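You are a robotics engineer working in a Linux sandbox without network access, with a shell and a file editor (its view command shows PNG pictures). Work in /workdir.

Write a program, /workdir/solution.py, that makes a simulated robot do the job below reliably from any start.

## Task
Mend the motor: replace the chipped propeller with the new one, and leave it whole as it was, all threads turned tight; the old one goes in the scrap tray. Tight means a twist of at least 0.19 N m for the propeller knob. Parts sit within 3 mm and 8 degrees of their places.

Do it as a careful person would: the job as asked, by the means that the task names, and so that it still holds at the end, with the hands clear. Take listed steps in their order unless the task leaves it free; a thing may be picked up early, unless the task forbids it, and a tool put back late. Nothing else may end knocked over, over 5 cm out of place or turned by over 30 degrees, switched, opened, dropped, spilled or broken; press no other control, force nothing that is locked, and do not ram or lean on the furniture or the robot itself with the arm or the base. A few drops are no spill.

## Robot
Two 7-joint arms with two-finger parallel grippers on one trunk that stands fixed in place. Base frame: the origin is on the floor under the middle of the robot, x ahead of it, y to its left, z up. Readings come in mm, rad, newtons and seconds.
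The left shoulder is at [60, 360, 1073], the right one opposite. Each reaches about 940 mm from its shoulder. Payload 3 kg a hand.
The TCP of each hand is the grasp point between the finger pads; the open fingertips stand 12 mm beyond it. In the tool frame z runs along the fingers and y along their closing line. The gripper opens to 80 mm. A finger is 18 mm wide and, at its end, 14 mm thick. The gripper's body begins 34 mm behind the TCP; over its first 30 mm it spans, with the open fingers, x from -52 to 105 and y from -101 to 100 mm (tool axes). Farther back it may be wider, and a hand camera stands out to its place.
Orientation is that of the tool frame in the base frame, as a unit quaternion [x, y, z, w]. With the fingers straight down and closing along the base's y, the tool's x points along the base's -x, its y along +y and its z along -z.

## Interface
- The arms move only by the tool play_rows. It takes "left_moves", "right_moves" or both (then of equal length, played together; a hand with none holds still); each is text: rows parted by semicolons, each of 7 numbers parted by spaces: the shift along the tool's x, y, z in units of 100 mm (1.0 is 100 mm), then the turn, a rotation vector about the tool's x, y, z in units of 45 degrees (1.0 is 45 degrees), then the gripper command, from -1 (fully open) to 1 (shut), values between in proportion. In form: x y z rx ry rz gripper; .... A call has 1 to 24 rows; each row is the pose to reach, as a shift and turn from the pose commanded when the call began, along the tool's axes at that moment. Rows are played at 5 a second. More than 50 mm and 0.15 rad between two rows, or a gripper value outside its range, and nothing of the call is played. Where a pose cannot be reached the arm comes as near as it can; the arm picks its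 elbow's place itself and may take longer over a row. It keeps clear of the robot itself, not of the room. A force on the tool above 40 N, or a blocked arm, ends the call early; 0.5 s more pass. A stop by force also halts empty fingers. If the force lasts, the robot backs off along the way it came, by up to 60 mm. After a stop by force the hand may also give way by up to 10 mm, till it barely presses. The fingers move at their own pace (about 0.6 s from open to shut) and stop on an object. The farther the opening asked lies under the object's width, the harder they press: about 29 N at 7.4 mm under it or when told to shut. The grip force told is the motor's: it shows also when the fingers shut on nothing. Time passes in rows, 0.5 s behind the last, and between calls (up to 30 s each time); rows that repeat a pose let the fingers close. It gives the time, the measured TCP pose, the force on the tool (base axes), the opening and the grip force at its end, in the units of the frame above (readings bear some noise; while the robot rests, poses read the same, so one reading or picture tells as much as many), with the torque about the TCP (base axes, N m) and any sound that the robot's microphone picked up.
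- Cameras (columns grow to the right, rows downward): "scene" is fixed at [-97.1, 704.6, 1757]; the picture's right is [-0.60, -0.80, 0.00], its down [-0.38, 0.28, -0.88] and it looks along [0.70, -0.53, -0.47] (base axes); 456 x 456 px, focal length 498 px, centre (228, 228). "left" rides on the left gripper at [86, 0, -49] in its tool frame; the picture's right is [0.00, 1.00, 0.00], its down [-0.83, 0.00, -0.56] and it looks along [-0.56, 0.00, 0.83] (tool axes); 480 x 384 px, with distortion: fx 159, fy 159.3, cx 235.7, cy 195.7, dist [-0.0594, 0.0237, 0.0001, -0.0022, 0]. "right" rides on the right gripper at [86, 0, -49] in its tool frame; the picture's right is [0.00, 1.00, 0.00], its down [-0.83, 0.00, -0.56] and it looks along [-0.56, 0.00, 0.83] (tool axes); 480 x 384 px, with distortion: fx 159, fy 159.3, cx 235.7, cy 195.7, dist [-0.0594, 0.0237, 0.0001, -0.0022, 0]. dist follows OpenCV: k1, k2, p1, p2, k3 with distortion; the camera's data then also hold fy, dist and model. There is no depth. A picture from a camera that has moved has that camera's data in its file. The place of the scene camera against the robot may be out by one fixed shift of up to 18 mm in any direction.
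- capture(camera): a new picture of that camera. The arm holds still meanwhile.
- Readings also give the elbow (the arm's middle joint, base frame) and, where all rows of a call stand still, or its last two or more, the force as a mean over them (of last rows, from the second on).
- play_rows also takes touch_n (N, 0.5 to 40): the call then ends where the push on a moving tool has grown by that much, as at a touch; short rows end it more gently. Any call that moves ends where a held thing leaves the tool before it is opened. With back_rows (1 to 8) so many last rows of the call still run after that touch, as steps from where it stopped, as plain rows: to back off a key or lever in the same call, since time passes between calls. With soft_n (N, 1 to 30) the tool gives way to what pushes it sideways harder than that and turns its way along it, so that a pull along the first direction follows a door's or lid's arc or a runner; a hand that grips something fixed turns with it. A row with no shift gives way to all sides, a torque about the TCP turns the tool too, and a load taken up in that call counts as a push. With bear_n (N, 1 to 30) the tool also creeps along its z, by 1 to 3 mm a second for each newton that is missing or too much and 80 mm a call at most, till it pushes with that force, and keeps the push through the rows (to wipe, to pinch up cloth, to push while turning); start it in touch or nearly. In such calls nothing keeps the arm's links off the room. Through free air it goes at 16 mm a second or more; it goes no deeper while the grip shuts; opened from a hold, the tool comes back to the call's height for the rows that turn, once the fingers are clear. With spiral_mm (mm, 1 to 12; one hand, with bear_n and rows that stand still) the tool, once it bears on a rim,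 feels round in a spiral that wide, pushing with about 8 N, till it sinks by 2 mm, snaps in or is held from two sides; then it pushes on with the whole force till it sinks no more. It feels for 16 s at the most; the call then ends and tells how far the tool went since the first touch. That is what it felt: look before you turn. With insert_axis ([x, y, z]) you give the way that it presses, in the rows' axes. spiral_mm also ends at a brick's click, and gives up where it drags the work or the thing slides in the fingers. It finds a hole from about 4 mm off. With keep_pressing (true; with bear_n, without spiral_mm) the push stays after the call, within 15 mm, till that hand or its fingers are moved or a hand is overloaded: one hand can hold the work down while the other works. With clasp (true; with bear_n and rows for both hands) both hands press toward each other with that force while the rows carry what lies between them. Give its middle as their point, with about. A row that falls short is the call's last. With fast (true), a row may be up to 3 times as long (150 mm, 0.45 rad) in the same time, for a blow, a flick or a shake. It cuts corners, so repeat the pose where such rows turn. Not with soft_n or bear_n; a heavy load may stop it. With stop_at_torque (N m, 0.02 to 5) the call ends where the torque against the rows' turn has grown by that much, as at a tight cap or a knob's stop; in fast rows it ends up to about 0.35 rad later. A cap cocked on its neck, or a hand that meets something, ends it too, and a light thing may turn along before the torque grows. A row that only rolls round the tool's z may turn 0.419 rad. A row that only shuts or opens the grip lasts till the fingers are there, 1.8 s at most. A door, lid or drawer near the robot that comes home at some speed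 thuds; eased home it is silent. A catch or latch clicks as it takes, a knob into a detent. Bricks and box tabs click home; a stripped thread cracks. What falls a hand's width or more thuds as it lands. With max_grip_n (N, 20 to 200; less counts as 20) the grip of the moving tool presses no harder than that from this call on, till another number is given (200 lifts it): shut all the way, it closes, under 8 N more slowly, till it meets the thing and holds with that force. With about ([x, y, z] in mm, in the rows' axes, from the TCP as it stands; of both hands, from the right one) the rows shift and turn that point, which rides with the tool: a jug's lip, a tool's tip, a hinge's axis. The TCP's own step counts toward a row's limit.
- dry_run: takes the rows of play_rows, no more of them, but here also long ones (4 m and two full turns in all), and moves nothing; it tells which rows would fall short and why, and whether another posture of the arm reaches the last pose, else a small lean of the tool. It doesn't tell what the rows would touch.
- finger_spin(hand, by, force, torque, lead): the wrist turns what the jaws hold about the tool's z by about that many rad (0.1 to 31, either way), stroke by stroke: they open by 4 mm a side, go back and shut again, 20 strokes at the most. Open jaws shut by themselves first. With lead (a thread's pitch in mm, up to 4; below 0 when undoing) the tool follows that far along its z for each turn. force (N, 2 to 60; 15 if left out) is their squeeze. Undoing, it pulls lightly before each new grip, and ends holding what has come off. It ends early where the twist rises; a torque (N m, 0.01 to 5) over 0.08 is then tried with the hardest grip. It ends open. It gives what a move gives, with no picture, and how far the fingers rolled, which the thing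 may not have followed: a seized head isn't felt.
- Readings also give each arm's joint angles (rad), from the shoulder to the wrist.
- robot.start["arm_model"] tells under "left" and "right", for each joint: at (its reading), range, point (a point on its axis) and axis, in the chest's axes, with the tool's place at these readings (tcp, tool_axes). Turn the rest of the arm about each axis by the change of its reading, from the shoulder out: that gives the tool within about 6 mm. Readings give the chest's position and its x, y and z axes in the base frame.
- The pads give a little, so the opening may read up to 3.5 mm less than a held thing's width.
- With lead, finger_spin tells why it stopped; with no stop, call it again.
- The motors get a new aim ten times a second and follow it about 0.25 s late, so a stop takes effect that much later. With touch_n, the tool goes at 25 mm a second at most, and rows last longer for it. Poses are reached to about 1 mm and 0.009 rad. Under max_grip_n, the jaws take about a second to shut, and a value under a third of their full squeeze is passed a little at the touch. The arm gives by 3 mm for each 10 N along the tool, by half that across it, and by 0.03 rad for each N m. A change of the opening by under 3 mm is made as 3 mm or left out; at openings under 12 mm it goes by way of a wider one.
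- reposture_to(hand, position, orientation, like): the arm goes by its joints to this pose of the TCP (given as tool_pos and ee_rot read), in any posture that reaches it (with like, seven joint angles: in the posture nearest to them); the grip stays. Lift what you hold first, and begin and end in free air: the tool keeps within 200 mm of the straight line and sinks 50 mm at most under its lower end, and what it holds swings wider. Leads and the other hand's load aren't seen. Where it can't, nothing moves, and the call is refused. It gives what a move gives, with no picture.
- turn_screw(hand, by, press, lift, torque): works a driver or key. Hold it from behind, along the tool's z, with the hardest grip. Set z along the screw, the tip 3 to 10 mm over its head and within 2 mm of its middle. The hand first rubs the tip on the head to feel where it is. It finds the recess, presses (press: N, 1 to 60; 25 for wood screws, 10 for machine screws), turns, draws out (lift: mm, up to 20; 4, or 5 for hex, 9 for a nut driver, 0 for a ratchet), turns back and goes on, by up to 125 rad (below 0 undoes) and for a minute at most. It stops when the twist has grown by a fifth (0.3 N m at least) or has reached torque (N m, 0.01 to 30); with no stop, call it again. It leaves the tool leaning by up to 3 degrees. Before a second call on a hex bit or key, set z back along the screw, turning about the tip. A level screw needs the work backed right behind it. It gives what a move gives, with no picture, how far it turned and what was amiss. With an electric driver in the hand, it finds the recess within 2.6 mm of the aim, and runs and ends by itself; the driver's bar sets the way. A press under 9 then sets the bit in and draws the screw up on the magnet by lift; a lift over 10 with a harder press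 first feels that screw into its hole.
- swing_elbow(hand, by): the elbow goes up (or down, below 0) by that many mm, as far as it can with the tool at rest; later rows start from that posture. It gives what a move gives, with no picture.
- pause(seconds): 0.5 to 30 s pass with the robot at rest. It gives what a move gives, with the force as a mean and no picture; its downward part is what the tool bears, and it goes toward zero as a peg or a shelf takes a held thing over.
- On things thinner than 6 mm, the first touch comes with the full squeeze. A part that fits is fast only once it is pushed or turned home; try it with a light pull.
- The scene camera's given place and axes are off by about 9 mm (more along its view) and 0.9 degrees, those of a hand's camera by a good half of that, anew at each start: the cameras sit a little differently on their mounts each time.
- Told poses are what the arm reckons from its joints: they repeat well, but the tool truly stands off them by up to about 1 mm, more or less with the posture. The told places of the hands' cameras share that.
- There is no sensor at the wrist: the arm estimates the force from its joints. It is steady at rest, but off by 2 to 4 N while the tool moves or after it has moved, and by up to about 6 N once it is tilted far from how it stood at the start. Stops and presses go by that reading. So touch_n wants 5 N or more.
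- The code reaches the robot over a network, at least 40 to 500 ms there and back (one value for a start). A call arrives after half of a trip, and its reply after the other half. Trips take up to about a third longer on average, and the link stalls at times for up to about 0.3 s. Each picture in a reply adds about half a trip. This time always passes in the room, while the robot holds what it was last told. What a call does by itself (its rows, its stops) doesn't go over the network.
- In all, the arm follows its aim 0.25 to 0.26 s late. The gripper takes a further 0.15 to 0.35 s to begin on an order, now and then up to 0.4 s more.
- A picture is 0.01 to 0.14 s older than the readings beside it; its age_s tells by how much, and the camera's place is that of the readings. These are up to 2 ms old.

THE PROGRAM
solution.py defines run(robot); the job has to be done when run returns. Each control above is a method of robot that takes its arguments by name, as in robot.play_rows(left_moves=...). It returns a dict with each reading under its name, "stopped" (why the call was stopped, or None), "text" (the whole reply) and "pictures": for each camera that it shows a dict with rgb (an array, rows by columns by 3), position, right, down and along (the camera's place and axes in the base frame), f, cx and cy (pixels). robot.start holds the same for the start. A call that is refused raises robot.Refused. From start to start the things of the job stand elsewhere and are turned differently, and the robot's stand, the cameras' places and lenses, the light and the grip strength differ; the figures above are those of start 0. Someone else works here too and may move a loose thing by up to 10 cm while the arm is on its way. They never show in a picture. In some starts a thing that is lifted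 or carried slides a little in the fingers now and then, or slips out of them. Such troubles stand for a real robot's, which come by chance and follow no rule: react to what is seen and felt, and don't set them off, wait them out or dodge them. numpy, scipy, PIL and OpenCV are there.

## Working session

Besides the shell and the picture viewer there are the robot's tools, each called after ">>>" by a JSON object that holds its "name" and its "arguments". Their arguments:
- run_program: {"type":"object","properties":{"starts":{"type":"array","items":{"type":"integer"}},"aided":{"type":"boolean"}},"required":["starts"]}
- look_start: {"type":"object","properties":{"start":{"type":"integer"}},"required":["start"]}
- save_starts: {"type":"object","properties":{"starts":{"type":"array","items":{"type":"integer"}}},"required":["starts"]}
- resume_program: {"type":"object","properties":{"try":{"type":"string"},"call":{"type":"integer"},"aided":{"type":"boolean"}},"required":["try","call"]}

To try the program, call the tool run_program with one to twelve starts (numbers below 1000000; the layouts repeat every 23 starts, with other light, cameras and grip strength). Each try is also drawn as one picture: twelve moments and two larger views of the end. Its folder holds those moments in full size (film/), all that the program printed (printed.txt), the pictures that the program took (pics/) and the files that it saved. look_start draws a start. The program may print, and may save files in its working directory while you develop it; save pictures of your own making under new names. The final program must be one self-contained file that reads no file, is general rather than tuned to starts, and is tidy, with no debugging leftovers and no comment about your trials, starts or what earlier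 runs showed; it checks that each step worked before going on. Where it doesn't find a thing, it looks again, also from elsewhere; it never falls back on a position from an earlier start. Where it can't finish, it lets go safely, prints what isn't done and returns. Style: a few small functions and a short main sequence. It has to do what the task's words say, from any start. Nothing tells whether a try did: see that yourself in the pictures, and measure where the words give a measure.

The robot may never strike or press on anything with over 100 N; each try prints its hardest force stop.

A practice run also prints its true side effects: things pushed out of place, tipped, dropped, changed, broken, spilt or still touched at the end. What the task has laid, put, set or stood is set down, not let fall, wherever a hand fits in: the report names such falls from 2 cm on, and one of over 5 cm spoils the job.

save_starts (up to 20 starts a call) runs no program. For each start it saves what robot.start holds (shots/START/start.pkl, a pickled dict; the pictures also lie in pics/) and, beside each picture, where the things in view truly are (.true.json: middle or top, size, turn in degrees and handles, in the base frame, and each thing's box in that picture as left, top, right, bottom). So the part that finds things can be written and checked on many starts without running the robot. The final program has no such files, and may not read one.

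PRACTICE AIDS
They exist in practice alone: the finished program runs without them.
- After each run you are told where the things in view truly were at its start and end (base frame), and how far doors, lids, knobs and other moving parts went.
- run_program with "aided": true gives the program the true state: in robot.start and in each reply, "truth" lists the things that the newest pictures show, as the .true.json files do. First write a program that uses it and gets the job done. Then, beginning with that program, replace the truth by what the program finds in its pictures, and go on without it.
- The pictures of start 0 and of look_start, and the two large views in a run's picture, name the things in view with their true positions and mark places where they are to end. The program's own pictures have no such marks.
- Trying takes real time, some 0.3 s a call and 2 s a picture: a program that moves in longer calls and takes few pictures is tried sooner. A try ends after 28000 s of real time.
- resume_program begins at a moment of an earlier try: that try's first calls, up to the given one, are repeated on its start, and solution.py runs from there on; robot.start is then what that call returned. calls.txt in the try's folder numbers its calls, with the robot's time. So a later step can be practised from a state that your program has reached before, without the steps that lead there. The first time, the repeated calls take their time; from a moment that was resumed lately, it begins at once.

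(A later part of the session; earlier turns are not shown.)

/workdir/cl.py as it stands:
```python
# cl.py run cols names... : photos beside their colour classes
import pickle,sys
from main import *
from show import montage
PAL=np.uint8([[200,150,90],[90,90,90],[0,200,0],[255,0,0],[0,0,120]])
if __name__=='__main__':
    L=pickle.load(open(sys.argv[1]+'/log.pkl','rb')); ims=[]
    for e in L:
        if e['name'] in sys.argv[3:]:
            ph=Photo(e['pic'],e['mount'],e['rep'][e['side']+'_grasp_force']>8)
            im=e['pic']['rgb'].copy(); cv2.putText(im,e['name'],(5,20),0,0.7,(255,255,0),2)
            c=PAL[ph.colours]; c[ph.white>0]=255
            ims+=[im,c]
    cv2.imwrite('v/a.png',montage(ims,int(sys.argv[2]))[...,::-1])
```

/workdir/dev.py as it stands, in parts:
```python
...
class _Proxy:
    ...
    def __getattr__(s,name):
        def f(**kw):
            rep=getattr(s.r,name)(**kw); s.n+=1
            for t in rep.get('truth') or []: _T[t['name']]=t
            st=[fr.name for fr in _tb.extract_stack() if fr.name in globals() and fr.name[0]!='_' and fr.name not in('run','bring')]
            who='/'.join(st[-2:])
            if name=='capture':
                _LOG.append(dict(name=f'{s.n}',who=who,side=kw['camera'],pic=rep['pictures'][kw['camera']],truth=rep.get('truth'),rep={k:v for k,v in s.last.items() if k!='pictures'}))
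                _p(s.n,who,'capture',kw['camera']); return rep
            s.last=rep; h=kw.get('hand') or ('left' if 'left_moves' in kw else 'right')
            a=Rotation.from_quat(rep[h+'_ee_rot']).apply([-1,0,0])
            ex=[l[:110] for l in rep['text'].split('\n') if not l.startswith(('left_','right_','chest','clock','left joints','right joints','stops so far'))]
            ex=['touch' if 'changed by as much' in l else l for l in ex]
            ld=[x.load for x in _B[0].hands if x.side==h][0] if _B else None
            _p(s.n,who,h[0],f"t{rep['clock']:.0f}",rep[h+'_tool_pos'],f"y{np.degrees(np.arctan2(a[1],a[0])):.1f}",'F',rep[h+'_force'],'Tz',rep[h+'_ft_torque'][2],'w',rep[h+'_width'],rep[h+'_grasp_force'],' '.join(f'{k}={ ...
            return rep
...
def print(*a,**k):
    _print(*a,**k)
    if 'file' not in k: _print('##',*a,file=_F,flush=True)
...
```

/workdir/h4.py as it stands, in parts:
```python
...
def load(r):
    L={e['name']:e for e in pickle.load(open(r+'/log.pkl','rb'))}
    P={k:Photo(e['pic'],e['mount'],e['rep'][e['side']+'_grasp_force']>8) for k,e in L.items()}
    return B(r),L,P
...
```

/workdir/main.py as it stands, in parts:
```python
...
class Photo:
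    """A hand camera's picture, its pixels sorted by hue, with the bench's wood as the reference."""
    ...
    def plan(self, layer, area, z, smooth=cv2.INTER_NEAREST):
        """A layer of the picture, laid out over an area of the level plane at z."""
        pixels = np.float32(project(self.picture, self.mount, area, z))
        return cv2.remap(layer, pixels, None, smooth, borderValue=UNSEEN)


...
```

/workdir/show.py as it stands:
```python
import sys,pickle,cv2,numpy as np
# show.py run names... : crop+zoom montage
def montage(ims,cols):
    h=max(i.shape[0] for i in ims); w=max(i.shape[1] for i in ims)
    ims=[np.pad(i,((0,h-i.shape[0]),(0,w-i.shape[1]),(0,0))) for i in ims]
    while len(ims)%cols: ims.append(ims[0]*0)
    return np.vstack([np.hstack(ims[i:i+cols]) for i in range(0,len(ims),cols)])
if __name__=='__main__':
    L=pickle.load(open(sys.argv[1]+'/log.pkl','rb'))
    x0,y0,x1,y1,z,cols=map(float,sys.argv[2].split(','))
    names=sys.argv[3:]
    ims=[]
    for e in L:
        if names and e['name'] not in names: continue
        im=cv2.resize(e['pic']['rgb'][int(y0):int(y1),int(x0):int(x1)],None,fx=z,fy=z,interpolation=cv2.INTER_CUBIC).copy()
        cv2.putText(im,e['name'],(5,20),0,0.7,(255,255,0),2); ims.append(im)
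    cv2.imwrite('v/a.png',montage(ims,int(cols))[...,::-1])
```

```bash
cd /workdir && cat > tr.sh <<'EOF'
#!/bin/bash
# tr.sh run from-pattern to-pattern [width]
sed -n "/$2/,/$3/p" runs/$1/trace.txt | grep -v -E '^[0-9]+ [a-z_]*/?(travel|lookouts|park) [lrc]|capture' | sed 's/, /,/g; s/\.0\([], ]\)/\1/g; s/touch_n=/n/; s/^\([0-9]*\) [a-z_]*\//\1 /; s/ t[0-9]* \[/ [/; s/F \[[^]]*,\([^],]*\)\]/Fz\1/; s/stopped in row [0-9]* ([a-z]* hand)//; s/; the commanded pose is[a-z ]*//; s/the [a-z]* tool went since the first touch/went/' | cut -c1-${4:-170}
EOF
./tr.sh 014_start6 'slipped' 'Done: take the knob' ; ./tr.sh 014_start6 'Done: put the washer' 'Done: tighten' | grep -E 'T\[|##|probe knob'
```

```text
## Trying again: the knob slipped out of the fingers.
58 recover r [581.6,-54.1,1080] y68.2 Fz1.8 Tz -0.26 w 52.6 0.1   
  > locate knob True 0.92 bore 0.61 (555.6,-40.0) y48 T[579,-44,756] y38 t138
  > locate knob True 0.88 bore 0.38 (554.9,-39.2) y50.7 T[579,-44,756] y38 t138
67 straddle r [556.5,-42.8,793.2] y17.9 Fz0.5 Tz -0.17 w 52.6 0   
68 straddle r [556.5,-42.2,779.5] y20.7 Fz0.9 Tz -0.15 w 52.6 0   
69 straddle r [556.2,-42.1,754.3] y20.7 Fz1.3 Tz -0.2 w 52.6 0.1 n7  
70 take r [556.2,-42.2,754.1] y20.7 Fz1.3 Tz -0.2 w 35.4 39.8   
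71 take r [556.1,-42.3,794.2] y20.7 Fz1.5 Tz -0.08 w 35.4 40.1   T[558,-37,788] y49 t179
73 set_down r [543.4,-23.5,754.2] y-27.5 Fz2.4 Tz -0.02 w 35.4 39.8 n7 ['touch'] T[548,-21,748] y1 t180
74 set_down r [543.4,-23.5,754.2] y-27.5 Fz1.9 Tz -0.02 w 51.4 0.1   
75 set_down r [543.4,-23.1,794.2] y-28.1 Fz0.5 Tz -0.11 w 51.4 0.1   
## Done: take the knob off.
## Done: put the washer back.
  > locate knob True 0.89 bore 0.33 (544.8,-21.3) y1.3 T[548,-21,748] y1 t180
184 take r [543.3,-24.1,793.7] y-29 Fz0.8 Tz -0.11 w 35 39.5   T[549,-22,784] y1 t179
188 onto_shaft r [693.4,-17.5,1050.9] y121.6 Fz0.8 Tz -0.16 w 34.2 36   T[686,-15,1040] y156 t179
  > see_load bore 0.40 offset (-6.6,1.9) T[686,-15,1040] y156 t179
190 onto_shaft r [691.1,-11.8,1047.4] y121.6 Fz0.3 Tz -0.21 w 34.2 35.9   T[684,-9,1037] y156 t179
191 onto_shaft r [691.3,-11.3,1044.4] y121.6 Fz-0.1 Tz -0.15 w 34.2 35.8 n7 ['touch'] T[684,-8,1034] y156 t179
192 onto_shaft r [691.3,-11.2,1044.4] y121.6 Fz0.9 Tz -0.18 w 34.2 36.1 n7 ['touch'] T[684,-8,1034] y156 t179
193 onto_shaft r [691.8,-10.3,1044.6] y121.8 Fz8.3 Tz -0.25 w 34.2 35.8 bear_n=8 spiral_mm=4 ['went: [0.6,0.9,0]'] T[684,-7,1034] y156 t179
194 start_knob r [694.1,-25,1044.4] y-76.7 Fz9.1 Tz -0.17 w 34.2 36.1 bear_n=6  T[700,-30,1034] y-42 t178
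195 start_knob r [693.5,-25,1050.4] y-76.6 Fz0.9 Tz -0.21 w 34.2 36.3   T[699,-30,1040] y-42 t179
## Trying again: the knob hasn't taken the thread.
196 recover r [693.4,-24.9,1076.9] y-76.8 Fz0 Tz -0.31 w 34.2 35.7   T[699,-30,1066] y-42 t179
197 recover r [693.3,-24.6,1080.1] y-76.6 Fz0.4 Tz -0.3 w 34.2 36.1   T[699,-30,1069] y-42 t179
202 set_down r [516.4,-114.3,758.7] y1.8 Fz2.1 Tz -0.15 w 34.2 36.1 n7 ['touch'] T[523,-109,748] y36 t180
203 set_down r [517.3,-113.9,758.5] y1.8 Fz3.3 Tz -0.18 w 34.2 36.2 n7 ['touch'] T[523,-109,748] y36 t180
  > locate knob True 0.90 bore 0.38 (520.2,-110.7) y36.7 T[523,-109,748] y36 t180
  > locate knob True 0.89 bore 0.37 (520.5,-111.0) y36.7 T[523,-109,748] y36 t180
217 take r [521.1,-114.3,793.8] y6.5 Fz0.2 Tz -0.1 w 35.2 39.5   T[523,-109,788] y36 t180
221 onto_shaft r [693.3,-18.7,1050.2] y121.8 Fz1.1 Tz -0.15 w 35.2 40.1   T[688,-18,1044] y152 t180
  > see_load bore 0.43 offset (-1.3,2.5) T[688,-18,1044] y152 t180
223 onto_shaft r [694.2,-16,1047.5] y122 Fz1.1 Tz -0.14 w 35.2 40.1   T[689,-15,1041] y152 t180
224 onto_shaft r [694.6,-16,1047.7] y121.4 Fz0.8 Tz -0.14 w 35.2 40.1   T[689,-15,1042] y151 t180
225 onto_shaft r [696.1,-16.8,1034.5] y121.4 Fz2.2 Tz -0.15 w 35.2 39.7 n7 ['touch'] T[690,-16,1028] y151 t180
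226 onto_shaft r [696.1,-16.8,1034.5] y121.4 Fz2.3 Tz -0.12 w 35.2 39.8 n7 ['touch'] T[690,-16,1028] y151 t180
227 onto_shaft r [696.1,-16.8,1034.5] y121.3 Fz2.6 Tz -0.13 w 35.2 40.1 bear_n=8 spiral_mm=4 ['went: [0,0,0]',': it sank and bears again,or is held from two sides'] T[690
228 start_knob r [690.2,-18,1033.5] y-76.6 Fz6.5 Tz -0.21 w 35.2 39.7 bear_n=6  T[695,-20,1028] y-47 t180
229 start_knob r [690.2,-18,1033.5] y-76.5 Fz-7.9 Tz -0.25 w 35.2 40.2   T[695,-20,1028] y-47 t180
230 start_knob r [690.1,-18,1033.5] y-76.5 Fz0.9 Tz -0.27 w 35.2 39.6   T[695,-20,1028] y-47 t180
## Done: put the knob back.
  > probe knob proud 5.8
  > see_knob yaw 74 T[695,-20,1028] y-47 t180
246 tighten_knob r [690.4,-18.2,1031.4] y-77.3 Fz0.4 Tz -0.25 w 53.9 0 torque=0.35 ['fingers rolled: 16.755','strokes: 6'] T[694,-15,1025] y68 t180
247 tighten_knob r [696.2,-17.9,1029.1] y-78.1 Fz0.9 Tz -0.15 w 54.9 0.1 torque=0.35 ['fingers rolled: 15.708','strokes: 6'] T[692,-20,1022] y-114 t180
  > probe knob proud -0.0
  > see_knob yaw 32 T[690,-16,1022] y150 t180
263 tighten_knob r [690.7,-16.1,1027.8] y60.5 Fz3.4 Tz -0.24 w 35.2 40.4 stop_at_torque=0.35 [': the torque grew by the amount asked'] T[690,-16,1022] y150 t180
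## Done: tighten the knob.
```

```bash
cd /workdir && cat > sl.py <<'EOF'
# slides: change of the load's true pose in the hand between calls
import re,sys,glob,numpy as np
for f in sorted(glob.glob(f'runs/{sys.argv[1]}*/trace.txt')):
    prev=None
    for l in open(f):
        m=re.match(r'(\d+) (\S+) [lr] t(\d+) \[(.*?)\] y(\S+) .* w (\S+) (\S+) .*T\[(.*?)\] y(\S+) t(\d+)',l)
        if not m or float(m[7])<8 or 'left the tool' in l:
            if re.match(r'\d+ \S+ [lr] t',l): prev=None
            continue
        p=np.array(eval(m[4])); y=float(m[5]); T=np.array(eval(m[8])); d=T-p; c=complex(*d[:2])*np.exp(-1j*np.radians(y))
        cur=np.array([c.real,c.imag,d[2],float(m[9])-y,float(m[10])])
        if prev is not None:
            e=cur-prev; e[3]=(e[3]+180)%360-180
            if np.linalg.norm(e[:3])>2 or abs(e[3])>3 or abs(e[4])>2: print(f[5:-10],m[1],m[2],'w',m[6],'z',p[2],e.round(1))
        prev=cur
EOF
python3 sl.py 014
```

```text
014_start10 164 fit_propeller/onto_shaft w 54.1 z 1044.4 [ 0.4  0.4 -0.2  0.   4. ]
014_start14 60 set_aside/travel w 35.2 z 1079.6 [ 2.6  0.4 -2.3  1.2  1. ]
014_start14 95 lay_in_tray/travel w 54.0 z 1078.2 [ 0.4 -0.4 -3.3 -0.2  0. ]
014_start14 164 onto_shaft/travel w 30.0 z 1079.5 [ 0.   0.8 -4.2  2.4 -1. ]
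014_start14 173 fit_washer w 30.0 z 1018.3 [-0.   0.2  3.4  0.1  0. ]
014_start17 126 fit_propeller w 54.2 z 994.8 [-0.6  0.7  3.5  2.3  0. ]
014_start19 57 set_aside/travel w 35.2 z 1080.4 [-1.7 -0.9 -0.6  0.4 -1. ]
014_start19 58 set_aside/travel w 33.6 z 1079.7 [-6.1  0.3 -2.3 -8.7  1. ]
014_start19 59 set_aside/travel w 33.3 z 783.2 [-1.6  0.2  0.5 -5.6  0. ]
014_start19 162 fit_propeller/onto_shaft w 55.7 z 999.6 [ 0.5  0.2 -0.1  0.  -3. ]
014_start19 163 fit_propeller w 55.7 z 997.3 [-0.4 -0.7  2.3  1.2  0. ]
014_start19 215 onto_shaft/travel w 35.2 z 1079.8 [-1.3  1.1  0.   4.1  0. ]
014_start5 94 lay_in_tray/travel w 54.0 z 838.2 [-0.8  0.2 -3.4  0.1  0. ]
014_start5 161 fit_propeller w 54.8 z 1000.1 [ 0.7 -0.8  2.1  0.7  1. ]
014_start5 194 fit_propeller w 54.5 z 995.9 [-0.6 -0.9  3.7 -2.9  0. ]
014_start6 102 lay_in_tray/travel w 53.9 z 1081.4 [ 0.   0.7 -2.6 -1.3  0. ]
014_start6 186 onto_shaft/travel w 34.2 z 1079.6 [ 4.1  1.2 -0.5  4.2  0. ]
014_start7 140 lookouts/travel w 54.0 z 1119.0 [-1.4  1.5 -0.6 -0.1  0. ]
014_start7 165 lay_in_tray/travel w 53.7 z 1080.8 [-0.6 -0.6 -7.   1.   0. ]
014_start7 189 lay_in_tray/set_down w 55.9 z 778.0 [-0.2 -0.1  1.1  0.7 -4. ]
014_start9 164 fit_propeller w 55.0 z 995.5 [-0.4  0.7  2.7  2.  -1. ]
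```

```bash
cd /workdir
cat > sh2.py <<'EOF'
# sh2.py x0,y0,x1,y1,zoom,cols run:name ...
import sys,pickle,cv2,glob,numpy as np
from show import montage
x0,y0,x1,y1,z,cols=map(float,sys.argv[1].split(',')); ims=[]; C={}
for a in sys.argv[2:]:
    r,n=a.split(':'); r=r.replace('_','_start')
    if r not in C: C[r]=pickle.load(open(f'runs/{r}/log.pkl','rb'))
    for k in n.split(','):
        e=min(C[r],key=lambda e:abs(int(e['name'])-int(k)))
        im=cv2.resize(e['pic']['rgb'][int(y0):int(y1),int(x0):int(x1)],None,fx=z,fy=z,interpolation=cv2.INTER_CUBIC).copy()
        cv2.putText(im,r.replace('start','')+':'+e['name'],(5,16),0,0.55,(255,255,0),2); ims.append(im)
cv2.imwrite('v/a.png',montage(ims,int(cols))[...,::-1])
EOF
grep -E 'straddle capture|see_load capture' runs/014_start14/trace.txt runs/014_start5/trace.txt runs/014_start6/trace.txt runs/014_start4/trace.txt | awk '{printf "%s ",$1}' | sed 's/runs.014_start//g; s/.trace.txt//g'; grep 'locate knob' runs/014_start5/trace.txt | head -8
```

```text
14:111 14:119 14:131 14:154 14:167 14:188 14:205 14:213 14:221 14:229 14:237 14:252 14:260 14:268 14:276 14:284 14:296 14:304 5:108 5:118 5:138 5:148 5:185 5:209 5:221 5:235 5:237 5:239 5:241 5:245 5:254 5:256 5:258 5:260 5:262 5:271 5:273 5:276 5:278 5:280 5:288 5:290 5:293 5:297 5:299 5:307 5:311 5:313 5:315 5:317 5:325 5:327 5:330 5:333 5:335 5:343 5:345 5:347 5:349 5:351 5:359 5:361 5:363 5:365 5:369 5:377 5:379 5:382 5:385 5:387 6:66 6:118 6:128 6:147 6:158 6:178 6:189 6:209 6:212 6:222 4:104 4:117 4:138 4:149 4:167 4:180   > locate knob True 0.78 bore 0.62 (553.6,-262.3) y69.3 T[556.0, -259.0, 748.0] y68.0 t0
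  > locate knob True 0.66 bore 0.76 (555.1,-262.2) y66.0 T[556.0, -259.0, 748.0] y68.0 t0
  > locate knob True 0.66 bore 0.73 (554.6,-262.4) y69.3 T[556.0, -259.0, 748.0] y68.0 t0
  > locate knob True 0.67 bore 0.76 (555.3,-262.6) y66.0 T[556.0, -259.0, 748.0] y68.0 t0
  > locate knob True 0.65 bore 0.73 (555.2,-261.7) y69.3 T[556.0, -259.0, 748.0] y68.0 t0
  > locate knob True 0.66 bore 0.77 (555.0,-262.2) y66.0 T[556.0, -259.0, 748.0] y68.0 t0
  > locate knob True 0.80 bore 0.77 (554.2,-262.1) y66.7 T[556.0, -259.0, 748.0] y68.0 t0
  > locate knob True 0.65 bore 0.71 (554.8,-262.1) y70.7 T[556.0, -259.0, 748.0] y68.0 t0
```

```bash
cd /workdir && python3 sh2.py 186,165,286,265,3,5 14:188,205,213,221,252 5:235 4:167 6:66,178,209 && cp v/a.png v/b.png && python3 sh2.py 176,215,296,325,3,4 6:189,222 4:180,149; sed -n '/^234 /,/^246 /p' runs/014_start5/trace.txt | cut -c1-130
```

```text
234 take/straddle r t623 [554.0, -260.1, 794.1] y-20.5 F [-1.6, 0.2, 1.5] Tz 0.01 w 79.9 0.1  ['head pan, tilt: [-0.241, 0.557]'] 
235 take/straddle capture right
  > locate knob True 0.66 bore 0.76 (555.1,-262.2) y66.0 T[556.0, -259.0, 748.0] y68.0 t0
236 straddle/travel r t626 [557.1, -264.3, 794.4] y36.4 F [-0.8, 1.5, 2.3] Tz -0.18 w 79.9 0.0  ['head pan, tilt: [-0.241, 0.557]'
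237 take/straddle capture right
  > locate knob True 0.66 bore 0.73 (554.6,-262.4) y69.3 T[556.0, -259.0, 748.0] y68.0 t0
238 straddle/travel r t629 [555.7, -259.5, 794.3] y-20.4 F [-0.5, 0.6, 1.9] Tz -0.11 w 79.9 0.1  ['head pan, tilt: [-0.241, 0.557]
239 take/straddle capture right
  > locate knob True 0.67 bore 0.76 (555.3,-262.6) y66.0 T[556.0, -259.0, 748.0] y68.0 t0
240 straddle/travel r t632 [557.5, -265.1, 793.4] y36.2 F [-0.5, 0.9, 2.0] Tz -0.06 w 79.9 0.1  ['head pan, tilt: [-0.241, 0.557]'
241 take/straddle capture right
  > locate knob True 0.65 bore 0.73 (555.2,-261.7) y69.3 T[556.0, -259.0, 748.0] y68.0 t0
242 straddle/travel r t635 [557.0, -259.2, 794.3] y-20.6 F [-2.7, 1.6, 2.2] Tz -0.09 w 79.9 0.0  ['head pan, tilt: [-0.241, 0.557]
243 straddle/travel r t636 [555.3, -258.7, 793.0] y-20.5 F [-1.3, 0.4, 2.2] Tz -0.09 w 79.9 0.1  ['head pan, tilt: [-0.241, 0.557]
244 straddle/travel r t636 [556.5, -258.8, 794.3] y-20.5 F [0.8, 1.3, 2.7] Tz -0.12 w 79.9 0.1  ['head pan, tilt: [-0.241, 0.557]'
245 take/straddle capture right
  > locate knob True 0.66 bore 0.77 (555.0,-262.2) y66.0 T[556.0, -259.0, 748.0] y68.0 t0
## Trying again: the knob isn't where it was seen.
246 recover r t638 [557.4, -259.4, 799.0] y-20.5 F [-1.0, 0.8, 0.8] Tz -0.19 w 79.9 0.0  ['head pan, tilt: [-0.241, 0.557]'] Traceback (most recent call last):
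  File "/workdir/sh2.py", line 7, in <module>
    if r not in C: C[r]=pickle.load(open(f'runs/{r}/log.pkl','rb'))
                                    ~~~~^^^^^^^^^^^^^^^^^^^^^^^^^^
FileNotFoundError: [Errno 2] No such file or directory: 'runs/14/log.pkl'
```

View /workdir/v/b.png

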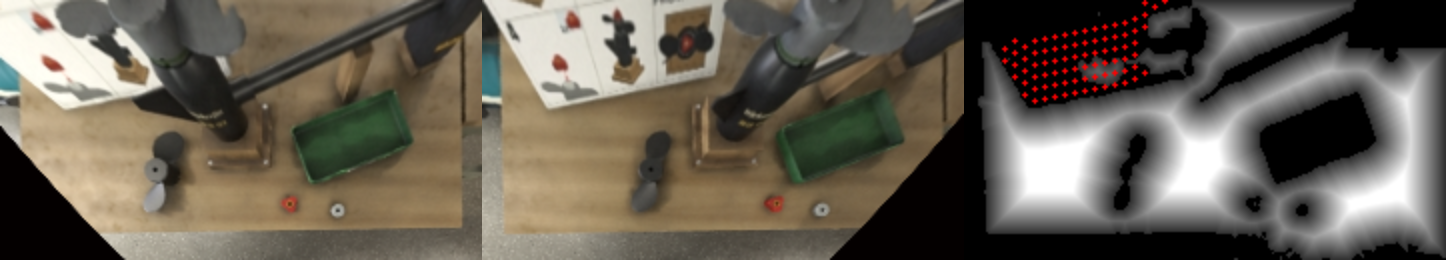

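View /workdir/v/a.png

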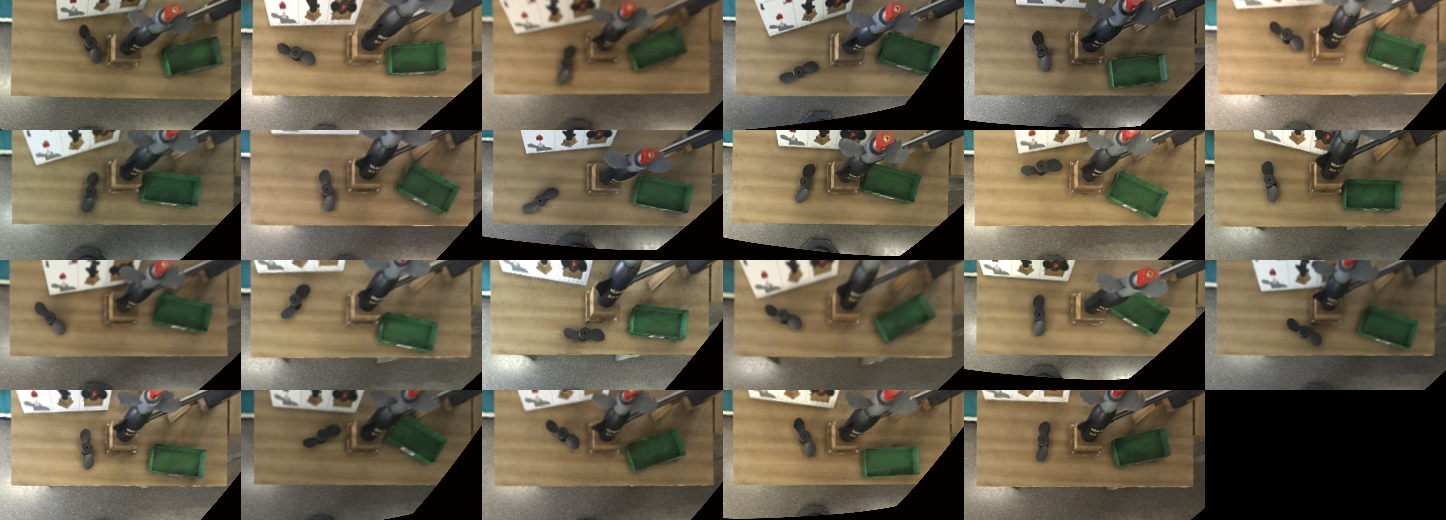

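```bash
cd /workdir && sed -i "s/'stops so far'/'stops so far','head pan'/" dev.py && python3 sh2.py 186,165,286,265,3,5 014_14:188,205,213,221,252 014_5:235 014_4:167 014_6:66,178,209 && cp v/a.png v/b.png && python3 sh2.py 176,215,296,325,3,4 014_6:189,222 014_4:180,149
```

```text
(no output)
```

View /workdir/v/b.png

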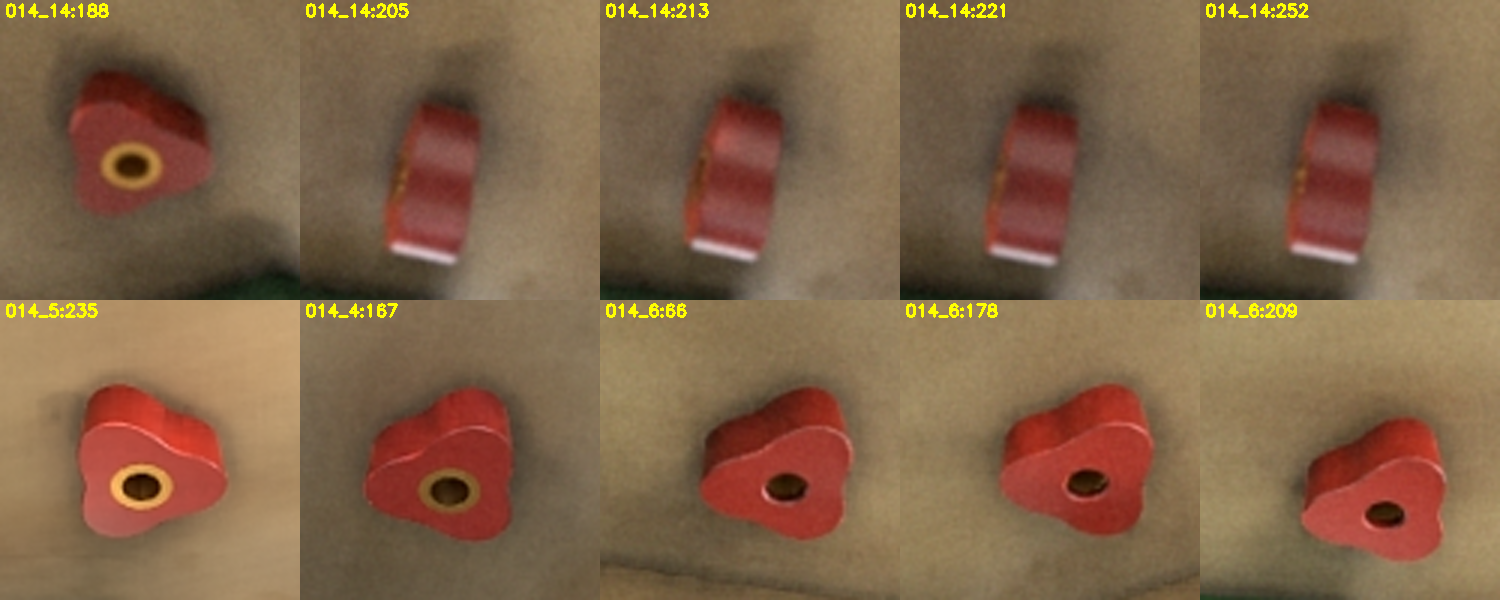

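View /workdir/v/a.png

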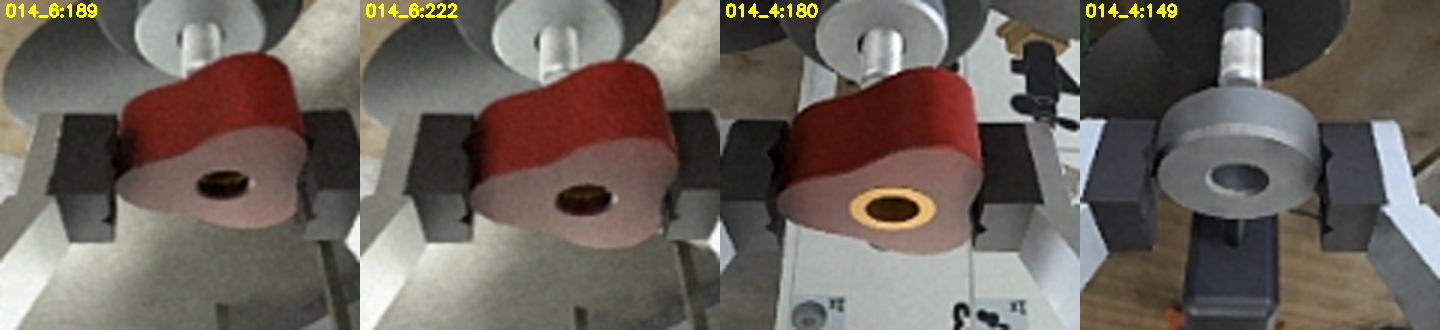

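```bash
cd /workdir && ./tr.sh 014_start1 'washer slipped' 'Stopped' | grep -E '>|##'; echo; ./tr.sh 014_start7 'Done: take the washer' 'Stopped' | grep -E '> locate (scr|chip)|##|set_down.*touch'; echo;  ./tr.sh 014_start9 '^53 ' 'Done: take the knob' | grep -E '>|##|T\['; echo; ./tr.sh 014_start9 'see_load' 'Done: fit' | head -32;  echo; ./tr.sh 014_start5 '^149 ' 'on its seat'
```

```text
## Trying again: the washer slipped out of the fingers.
  > locate washer True 0.91 bore 0.64 (559.5,163.9) y-0.1 T[561,164,745] y160 t0
  > locate washer False 0.43 bore 0.64 (559.5,163.9) y-0.1 T[617,106,745] y160 t0
  > locate washer True 0.90 bore 0.64 (615,106.2) y-0.1 T[617,106,745] y160 t0
## Stopped: there is no room to grip the washer. Not done: put the washer back,put the knob back,tighten the knob.

## Done: take the washer off.
113 set_down l [579.7,-64.9,774.6] y-91.7 Fz-2 Tz 0.06 w 54 44.2 n7 ['touch'] T[580,-65,760] y-91 t0
  > locate chipped propeller True 0.69 bore 0.73 (577,-65.1) y89 T[578,-64,760] y-91 t0
  > locate scrap tray True 0.76 bore 0.73 (670.7,-260.6) y61 T[671,-254,744] y-118 tNone
  > locate scrap tray True 0.74 bore 0.73 (670.7,-260.6) y61 T[671,-254,744] y-118 tNone
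  > locate scrap tray True 0.75 bore 0.73 (670.7,-260.6) y61 T[671,-254,744] y-118 tNone
## Trying again: the tray isn't where it was seen.
153 set_down r [578,-64.7,775.7] y88.1 Fz2 Tz 0.01 w 54 44.2 n7 ['touch'] T[579,-64,760] y-92 t0
  > locate chipped propeller True 0.69 bore 0.71 (577.6,-65.1) y89 T[579,-64,760] y-92 t0
## Trying again: the chipped propeller slipped out of the fingers.
  > locate chipped propeller True 0.62 bore 0.71 (612.8,-75.6) y165 T[611,-75,764] y165 t8
  > locate chipped propeller True 0.53 bore 0.67 (612.4,-72.5) y171 T[611,-75,764] y165 t8
189 set_down r [672,-260.1,778] y77.1 Fz-2.6 Tz 0.08 w 55.9 41.3 n7 ['touch'] T[673,-262,767] y-121 t4
  > locate chipped propeller False 0.50 bore 0.67 (671.5,-260.3) y245.2 T[674,-260,764] y-117 t0
  > locate chipped propeller True 0.52 bore 0.67 (1011.3,70.9) y-2 T[674,-260,764] y-117 t0
  > locate scrap tray False 0.42 bore 0.67 (670.7,-260.6) y61 T[671,-254,744] y-118 tNone
  > locate scrap tray False 0.42 bore 0.67 (670.7,-260.6) y61 T[671,-254,744] y-118 tNone
  > locate scrap tray False 0.34 bore 0.67 (670.7,-260.6) y61 T[671,-254,744] y-118 tNone
  > locate scrap tray False 0.42 bore 0.67 (670.7,-260.6) y61 T[671,-254,754] y-118 t0
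  > locate scrap tray True 0.54 bore 0.67 (670.7,-257.7) y61 T[671,-254,754] y-118 t0
## Trying again: the chipped propeller doesn't lie within the tray.
  > locate chipped propeller True 0.51 bore 0.67 (1010.7,70.9) y-3 T[674,-260,764] y-117 t0
## Stopped: the chipped propeller is out of reach. Not done: scrap the chipped propeller,fit the new propeller,put the washer back,put the knob back,tighten the knob.

53 take l [692.4,90,1054.7] y78.2 Fz-2 Tz -0.08 w 25.4 0  [': the held thing left the tool'] T[690,93,1030] y-4 t32
## Trying again: the knob slipped out of the fingers.
  > probe knob proud 6.8
68 take l [694.5,88.3,1040.3] y76.9 Fz-0.9 Tz -0.15 w 39.4 28  ['fingers rolled: -3.316','strokes: 2','stopped: it has come off its thread and is still held'] T[692,87,10
69 take l [694.7,88.3,1054.7] y76.9 Fz-1.1 Tz 0.01 w 39.2 34   T[692,87,1050] y-115 t31
73 set_down l [602.6,383.8,763.3] y-75 Fz1.6 Tz -0.02 w 39.2 34.6 n7 ['touch'] T[604,386,759] y93 t31
74 set_down l [602.7,383.7,763.2] y-75 Fz1.7 Tz -0.09 w 39.2 34.4 n7 ['touch'] T[604,386,759] y93 t31
## Done: take the knob off.

  > see_load bore 0.74 offset (0.8,0.3) T[690,88,1056] y-86 t0
157 onto_shaft l [689.8,89.2,1068.2] y-110.2 Fz0.5 Tz 0.16 w 55 35.1   T[690,89,1053] y-86 t0
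158 onto_shaft l [690.4,90.2,1069.4] y-109.7 Fz0.5 Tz 0.01 w 55 35.1   T[690,90,1054] y-86 t0
159 onto_shaft l [689.1,90.5,1068.6] y-110.2 Fz0.6 Tz 0.01 w 55 35.3   T[689,90,1053] y-86 t0
160 onto_shaft l [689.3,90.4,1068.8] y-110.2 Fz0.5 Tz 0.02 w 55 35.1   T[689,90,1054] y-86 t0
161 onto_shaft l [690.3,90.2,1046.7] y-110.4 Fz1.6 Tz 0.12 w 55 35.3 n7 ['touch'] T[690,90,1032] y-86 t0
162 onto_shaft l [690.3,90.2,1046.6] y-110.2 Fz1.7 Tz 0.12 w 55 35.4 n7 ['touch'] T[690,90,1032] y-86 t0
163 onto_shaft l [689.4,90.2,998.2] y-110 Fz1.4 Tz 0.19 w 55 34.6 bear_n=28 spiral_mm=4 ['went: [-0.7,-0.3,-48.3]',': it sank and bears again,or is held from two sides'] 
164 fit_propeller l [689.6,90.1,995.5] y-110 Fz0.4 Tz 0.16 w 55 34.6 n30 ['touch'] T[690,90,983] y-84 t0
165 fit_propeller l [689.6,90,995.5] y-110 Fz28.1 Tz 0.18 w 55 34.8 n30  T[690,90,983] y-84 t0
166 fit_propeller l [689.7,89.9,995.5] y-110 Fz0.6 Tz 0.2 w 70 0.1   
167 fit_propeller l [689.3,89.8,991.7] y-110 Fz0.1 Tz 0.01 w 70 0.1  [': the force on the tool passed its limit at 40 N (the readings are from after the '] 
## Trying again: the left hand was : the force on the tool passed its limit at 40 N (the readings are from after the stop).
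168 recover l [689.3,89.8,991.7] y-110 Fz-0.4 Tz 0.01 w 70 0.1   
169 recover l [689.3,89.9,1080.6] y-110 Fz-0.5 Tz -0.08 w 70 0.1   
170 probe l [690,89.6,1080.2] y-110 Fz0 Tz -0.04 w 70 0   
171 probe l [690,89.5,1080.3] y-110 Fz-0.1 Tz -0.04 w 17.5 0.1   
172 probe l [690.4,89.3,1015.7] y-110 Fz0.2 Tz 0.02 w 17.6 0 n7 ['touch'] 
173 probe l [689.6,89.6,1015.8] y-110 Fz0.2 Tz -0.06 w 17.5 0.8 n7 ['touch'] 
174 probe l [689.6,89.4,1057] y-110 Fz-1.6 Tz 0.02 w 17.5 0.1   
  > probe new propeller proud 0.9
176 straddle l [689.7,89.2,1038.7] y-85.2 Fz0.4 Tz 0.04 w 70.8 0.1   
177 straddle l [689.8,90.2,1024.2] y-84.7 Fz1.5 Tz 0.13 w 70.8 0   
178 straddle l [689.8,90,998.1] y-84.7 Fz2 Tz 0.12 w 70.8 0 n7  
179 take l [689.7,90,998.2] y-84.7 Fz2.2 Tz 0.12 w 54 35   
180 take l [690,89.4,1076.5] y-84.7 Fz-3.3 Tz -0.11 w 54 34.6   T[690,89,1062] y-84 t1
182 onto_shaft l [688.8,89.6,1072.2] y-84.7 Fz-0.8 Tz -0.01 w 54 35   T[689,89,1057] y-84 t1
  > see_load bore 0.73 offset (0.2,0.4) T[689,89,1057] y-84 t1
184 onto_shaft l [689.1,89.5,1069.3] y-84.7 Fz-0.8 Tz 0.11 w 54 35.3   T[689,89,1055] y-84 t1
185 onto_shaft l [689.5,89.6,1047.6] y-84.7 Fz-1.8 Tz 0.16 w 54 34.8 n7 ['touch'] T[690,89,1033] y-84 t1
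186 onto_shaft l [689.8,89.5,1043.5] y-84.7 Fz2.8 Tz 0.21 w 54 35.1 n7 ['touch'] T[690,89,1029] y-84 t0
187 onto_shaft l [689.6,89.4,1043.4] y-84.7 Fz3.3 Tz 0.18 w 54 34.8 n7 ['touch'] T[690,89,1029] y-84 t1

149 onto_shaft r [693,-113.9,1068.7] y100.7 Fz0.7 Tz -0.18 w 54.8 29.9  ['head pan,tilt: [-0.241,0.557]'] T[693,-113,1053] y-84 t0
150 onto_shaft r [692.8,-113.7,1069.9] y101.2 Fz0.9 Tz -0.23 w 54.8 30.1  ['head pan,tilt: [-0.241,0.557]'] T[693,-113,1054] y-84 t0
151 onto_shaft r [693.9,-114,1069.2] y101.2 Fz0.9 Tz -0.19 w 54.8 29.8  ['head pan,tilt: [-0.241,0.557]'] T[694,-113,1053] y-84 t0
152 onto_shaft r [693.2,-112.7,1070] y100.7 Fz0.1 Tz -0.26 w 54.8 30  ['head pan,tilt: [-0.241,0.557]'] T[693,-112,1054] y-84 t1
153 onto_shaft r [693.5,-112.6,1035.3] y100.7 Fz-2.9 Tz -0.13 w 54.8 30.4 n7 ['head pan,tilt: [-0.241,0.557]','touch'] T[694,-112,1019] y-84 t0
154 onto_shaft r [693.9,-112.5,1034.5] y100.7 Fz0.9 Tz -0.16 w 54.8 30.1 n7 ['head pan,tilt: [-0.241,0.557]','touch'] T[694,-112,1019] y-84 t0
155 onto_shaft r [692.9,-112.3,1029.8] y100.6 Fz-0.9 Tz -0.15 w 54.8 30.5 bear_n=28 spiral_mm=4 ['went: [-0.8,0.3,-4.8]','head pan,tilt: [-0.241,0.557]',': it sank and be
156 fit_propeller r [693.8,-112,1003.1] y100.4 Fz0.3 Tz -0.2 w 54.8 30.2 n30 ['head pan,tilt: [-0.241,0.557]','touch'] T[694,-112,988] y-84 t0
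157 fit_propeller r [693.7,-112,1002.9] y100.3 Fz2.6 Tz -0.27 w 54.8 29.8 n30 ['head pan,tilt: [-0.241,0.557]','touch'] T[694,-112,988] y-84 t0
158 fit_propeller r [693.8,-112,1003.9] y103.6 Fz4.9 Tz -0.64 w 54.8 30.1 stop_at_torque=0.4 ['head pan,tilt: [-0.241,0.557]'] T[694,-112,989] y-81 t0
159 fit_propeller r [693.8,-112.1,1003.2] y104 Fz3 Tz -0.31 w 54.8 29.9 n30 ['head pan,tilt: [-0.241,0.557]','touch'] T[694,-112,989] y-80 t0
160 fit_propeller r [693.5,-112,1003.2] y98.8 Fz3.1 Tz -0.06 w 54.8 30.3 stop_at_torque=0.4 ['head pan,tilt: [-0.241,0.557]'] T[693,-112,989] y-86 t0
161 fit_propeller r [693.8,-111.8,1000.1] y98.1 Fz-0.3 Tz -0.5 w 54.8 29.9 n30 ['head pan,tilt: [-0.241,0.557]','touch'] T[694,-111,988] y-86 t1
162 fit_propeller r [693.9,-111.9,1000.1] y98.3 Fz1.3 Tz -0.4 w 54.8 29.9 n30 ['head pan,tilt: [-0.241,0.557]','touch'] T[694,-112,988] y-86 t0
163 fit_propeller r [693.6,-111.9,999.9] y98.9 Fz2.2 Tz -0.21 w 69.9 0.1  ['head pan,tilt: [-0.241,0.557]'] 
164 fit_propeller r [693.3,-111.9,1040.4] y98.9 Fz2.8 Tz -0.24 w 69.9 0.1  ['head pan,tilt: [-0.241,0.557]'] 
165 probe r [692.2,-111.7,1039.7] y98.9 Fz1.7 Tz -0.26 w 69.9 0  ['head pan,tilt: [-0.241,0.557]'] 
166 probe r [692.2,-111.7,1039.8] y98.9 Fz1.6 Tz -0.26 w 16.5 0  ['head pan,tilt: [-0.241,0.557]'] 
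167 probe r [692.8,-110.8,1020.3] y98.8 Fz6.4 Tz -0.24 w 16.7 0.2 n28 ['head pan,tilt: [-0.241,0.557]','touch'] 
168 probe r [692.7,-111.2,1020.2] y99.1 Fz7.5 Tz -0.32 w 16.5 0.1 n28 ['head pan,tilt: [-0.241,0.557]','touch'] 
169 probe r [692.4,-111.5,1056.9] y99.1 Fz0.9 Tz -0.21 w 16.5 0  ['head pan,tilt: [-0.241,0.557]'] 
  > probe new propeller proud 4.8
## Trying again: the new propeller isn't on its seat.
```

```bash
cd /workdir && grep -E 'lay_in_tray capture|survey/lookouts capture' runs/014_start7/trace.txt | awk '{printf "%s ",$1}'; python3 - <<'EOF'
import pickle
from main import *
from cl import PAL
from show import montage
L=pickle.load(open('runs/014_start7/log.pkl','rb')); ims=[]
es=[e for e in L if e['who']=='lay_in_tray'][:1]+[e for e in L if 'survey' in e['who']][-2:-1]
for e in es:
    ph=Photo(e['pic'],e['mount'],e['rep'][e['side']+'_grasp_force']>8); c=PAL[ph.colours]; c[ph.white>0]=255
    ims+=[e['pic']['rgb'][:310,50:430],c[:310,50:430]]
cv2.imwrite('v/a.png',montage(ims,4)[...,::-1])
ims=[]
for s in (0,1,4,5,6,7,9,10,14,15,17,19):
    r=f'runs/014_start{s}'; B=pickle.load(open(r+'/bench.pkl','rb')); L=pickle.load(open(r+'/log.pkl','rb'))
    e=[e for e in L if 'survey' in e['who']][-1]
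    ph=Photo(e['pic'],e['mount'],False); m=ph.plan(e['pic']['rgb'],B['area'],B['z'],cv2.INTER_LINEAR)
    m[B['room']==0]//=2
    for at,rr,f,t in B['card']:
        i,j=np.unravel_index(abs(B['area']-at).argmin(),B['area'].shape); cv2.circle(m,(int(j),int(i)),1,(255,0,0),-1)
    ims.append(cv2.resize(m[::-1,::-1],None,fx=1.5,fy=1.5))
cv2.imwrite('v/b.png',montage(ims,4)[...,::-1])
EOF
```

```text
43 45 132 139 146 168 188 194 196 
```

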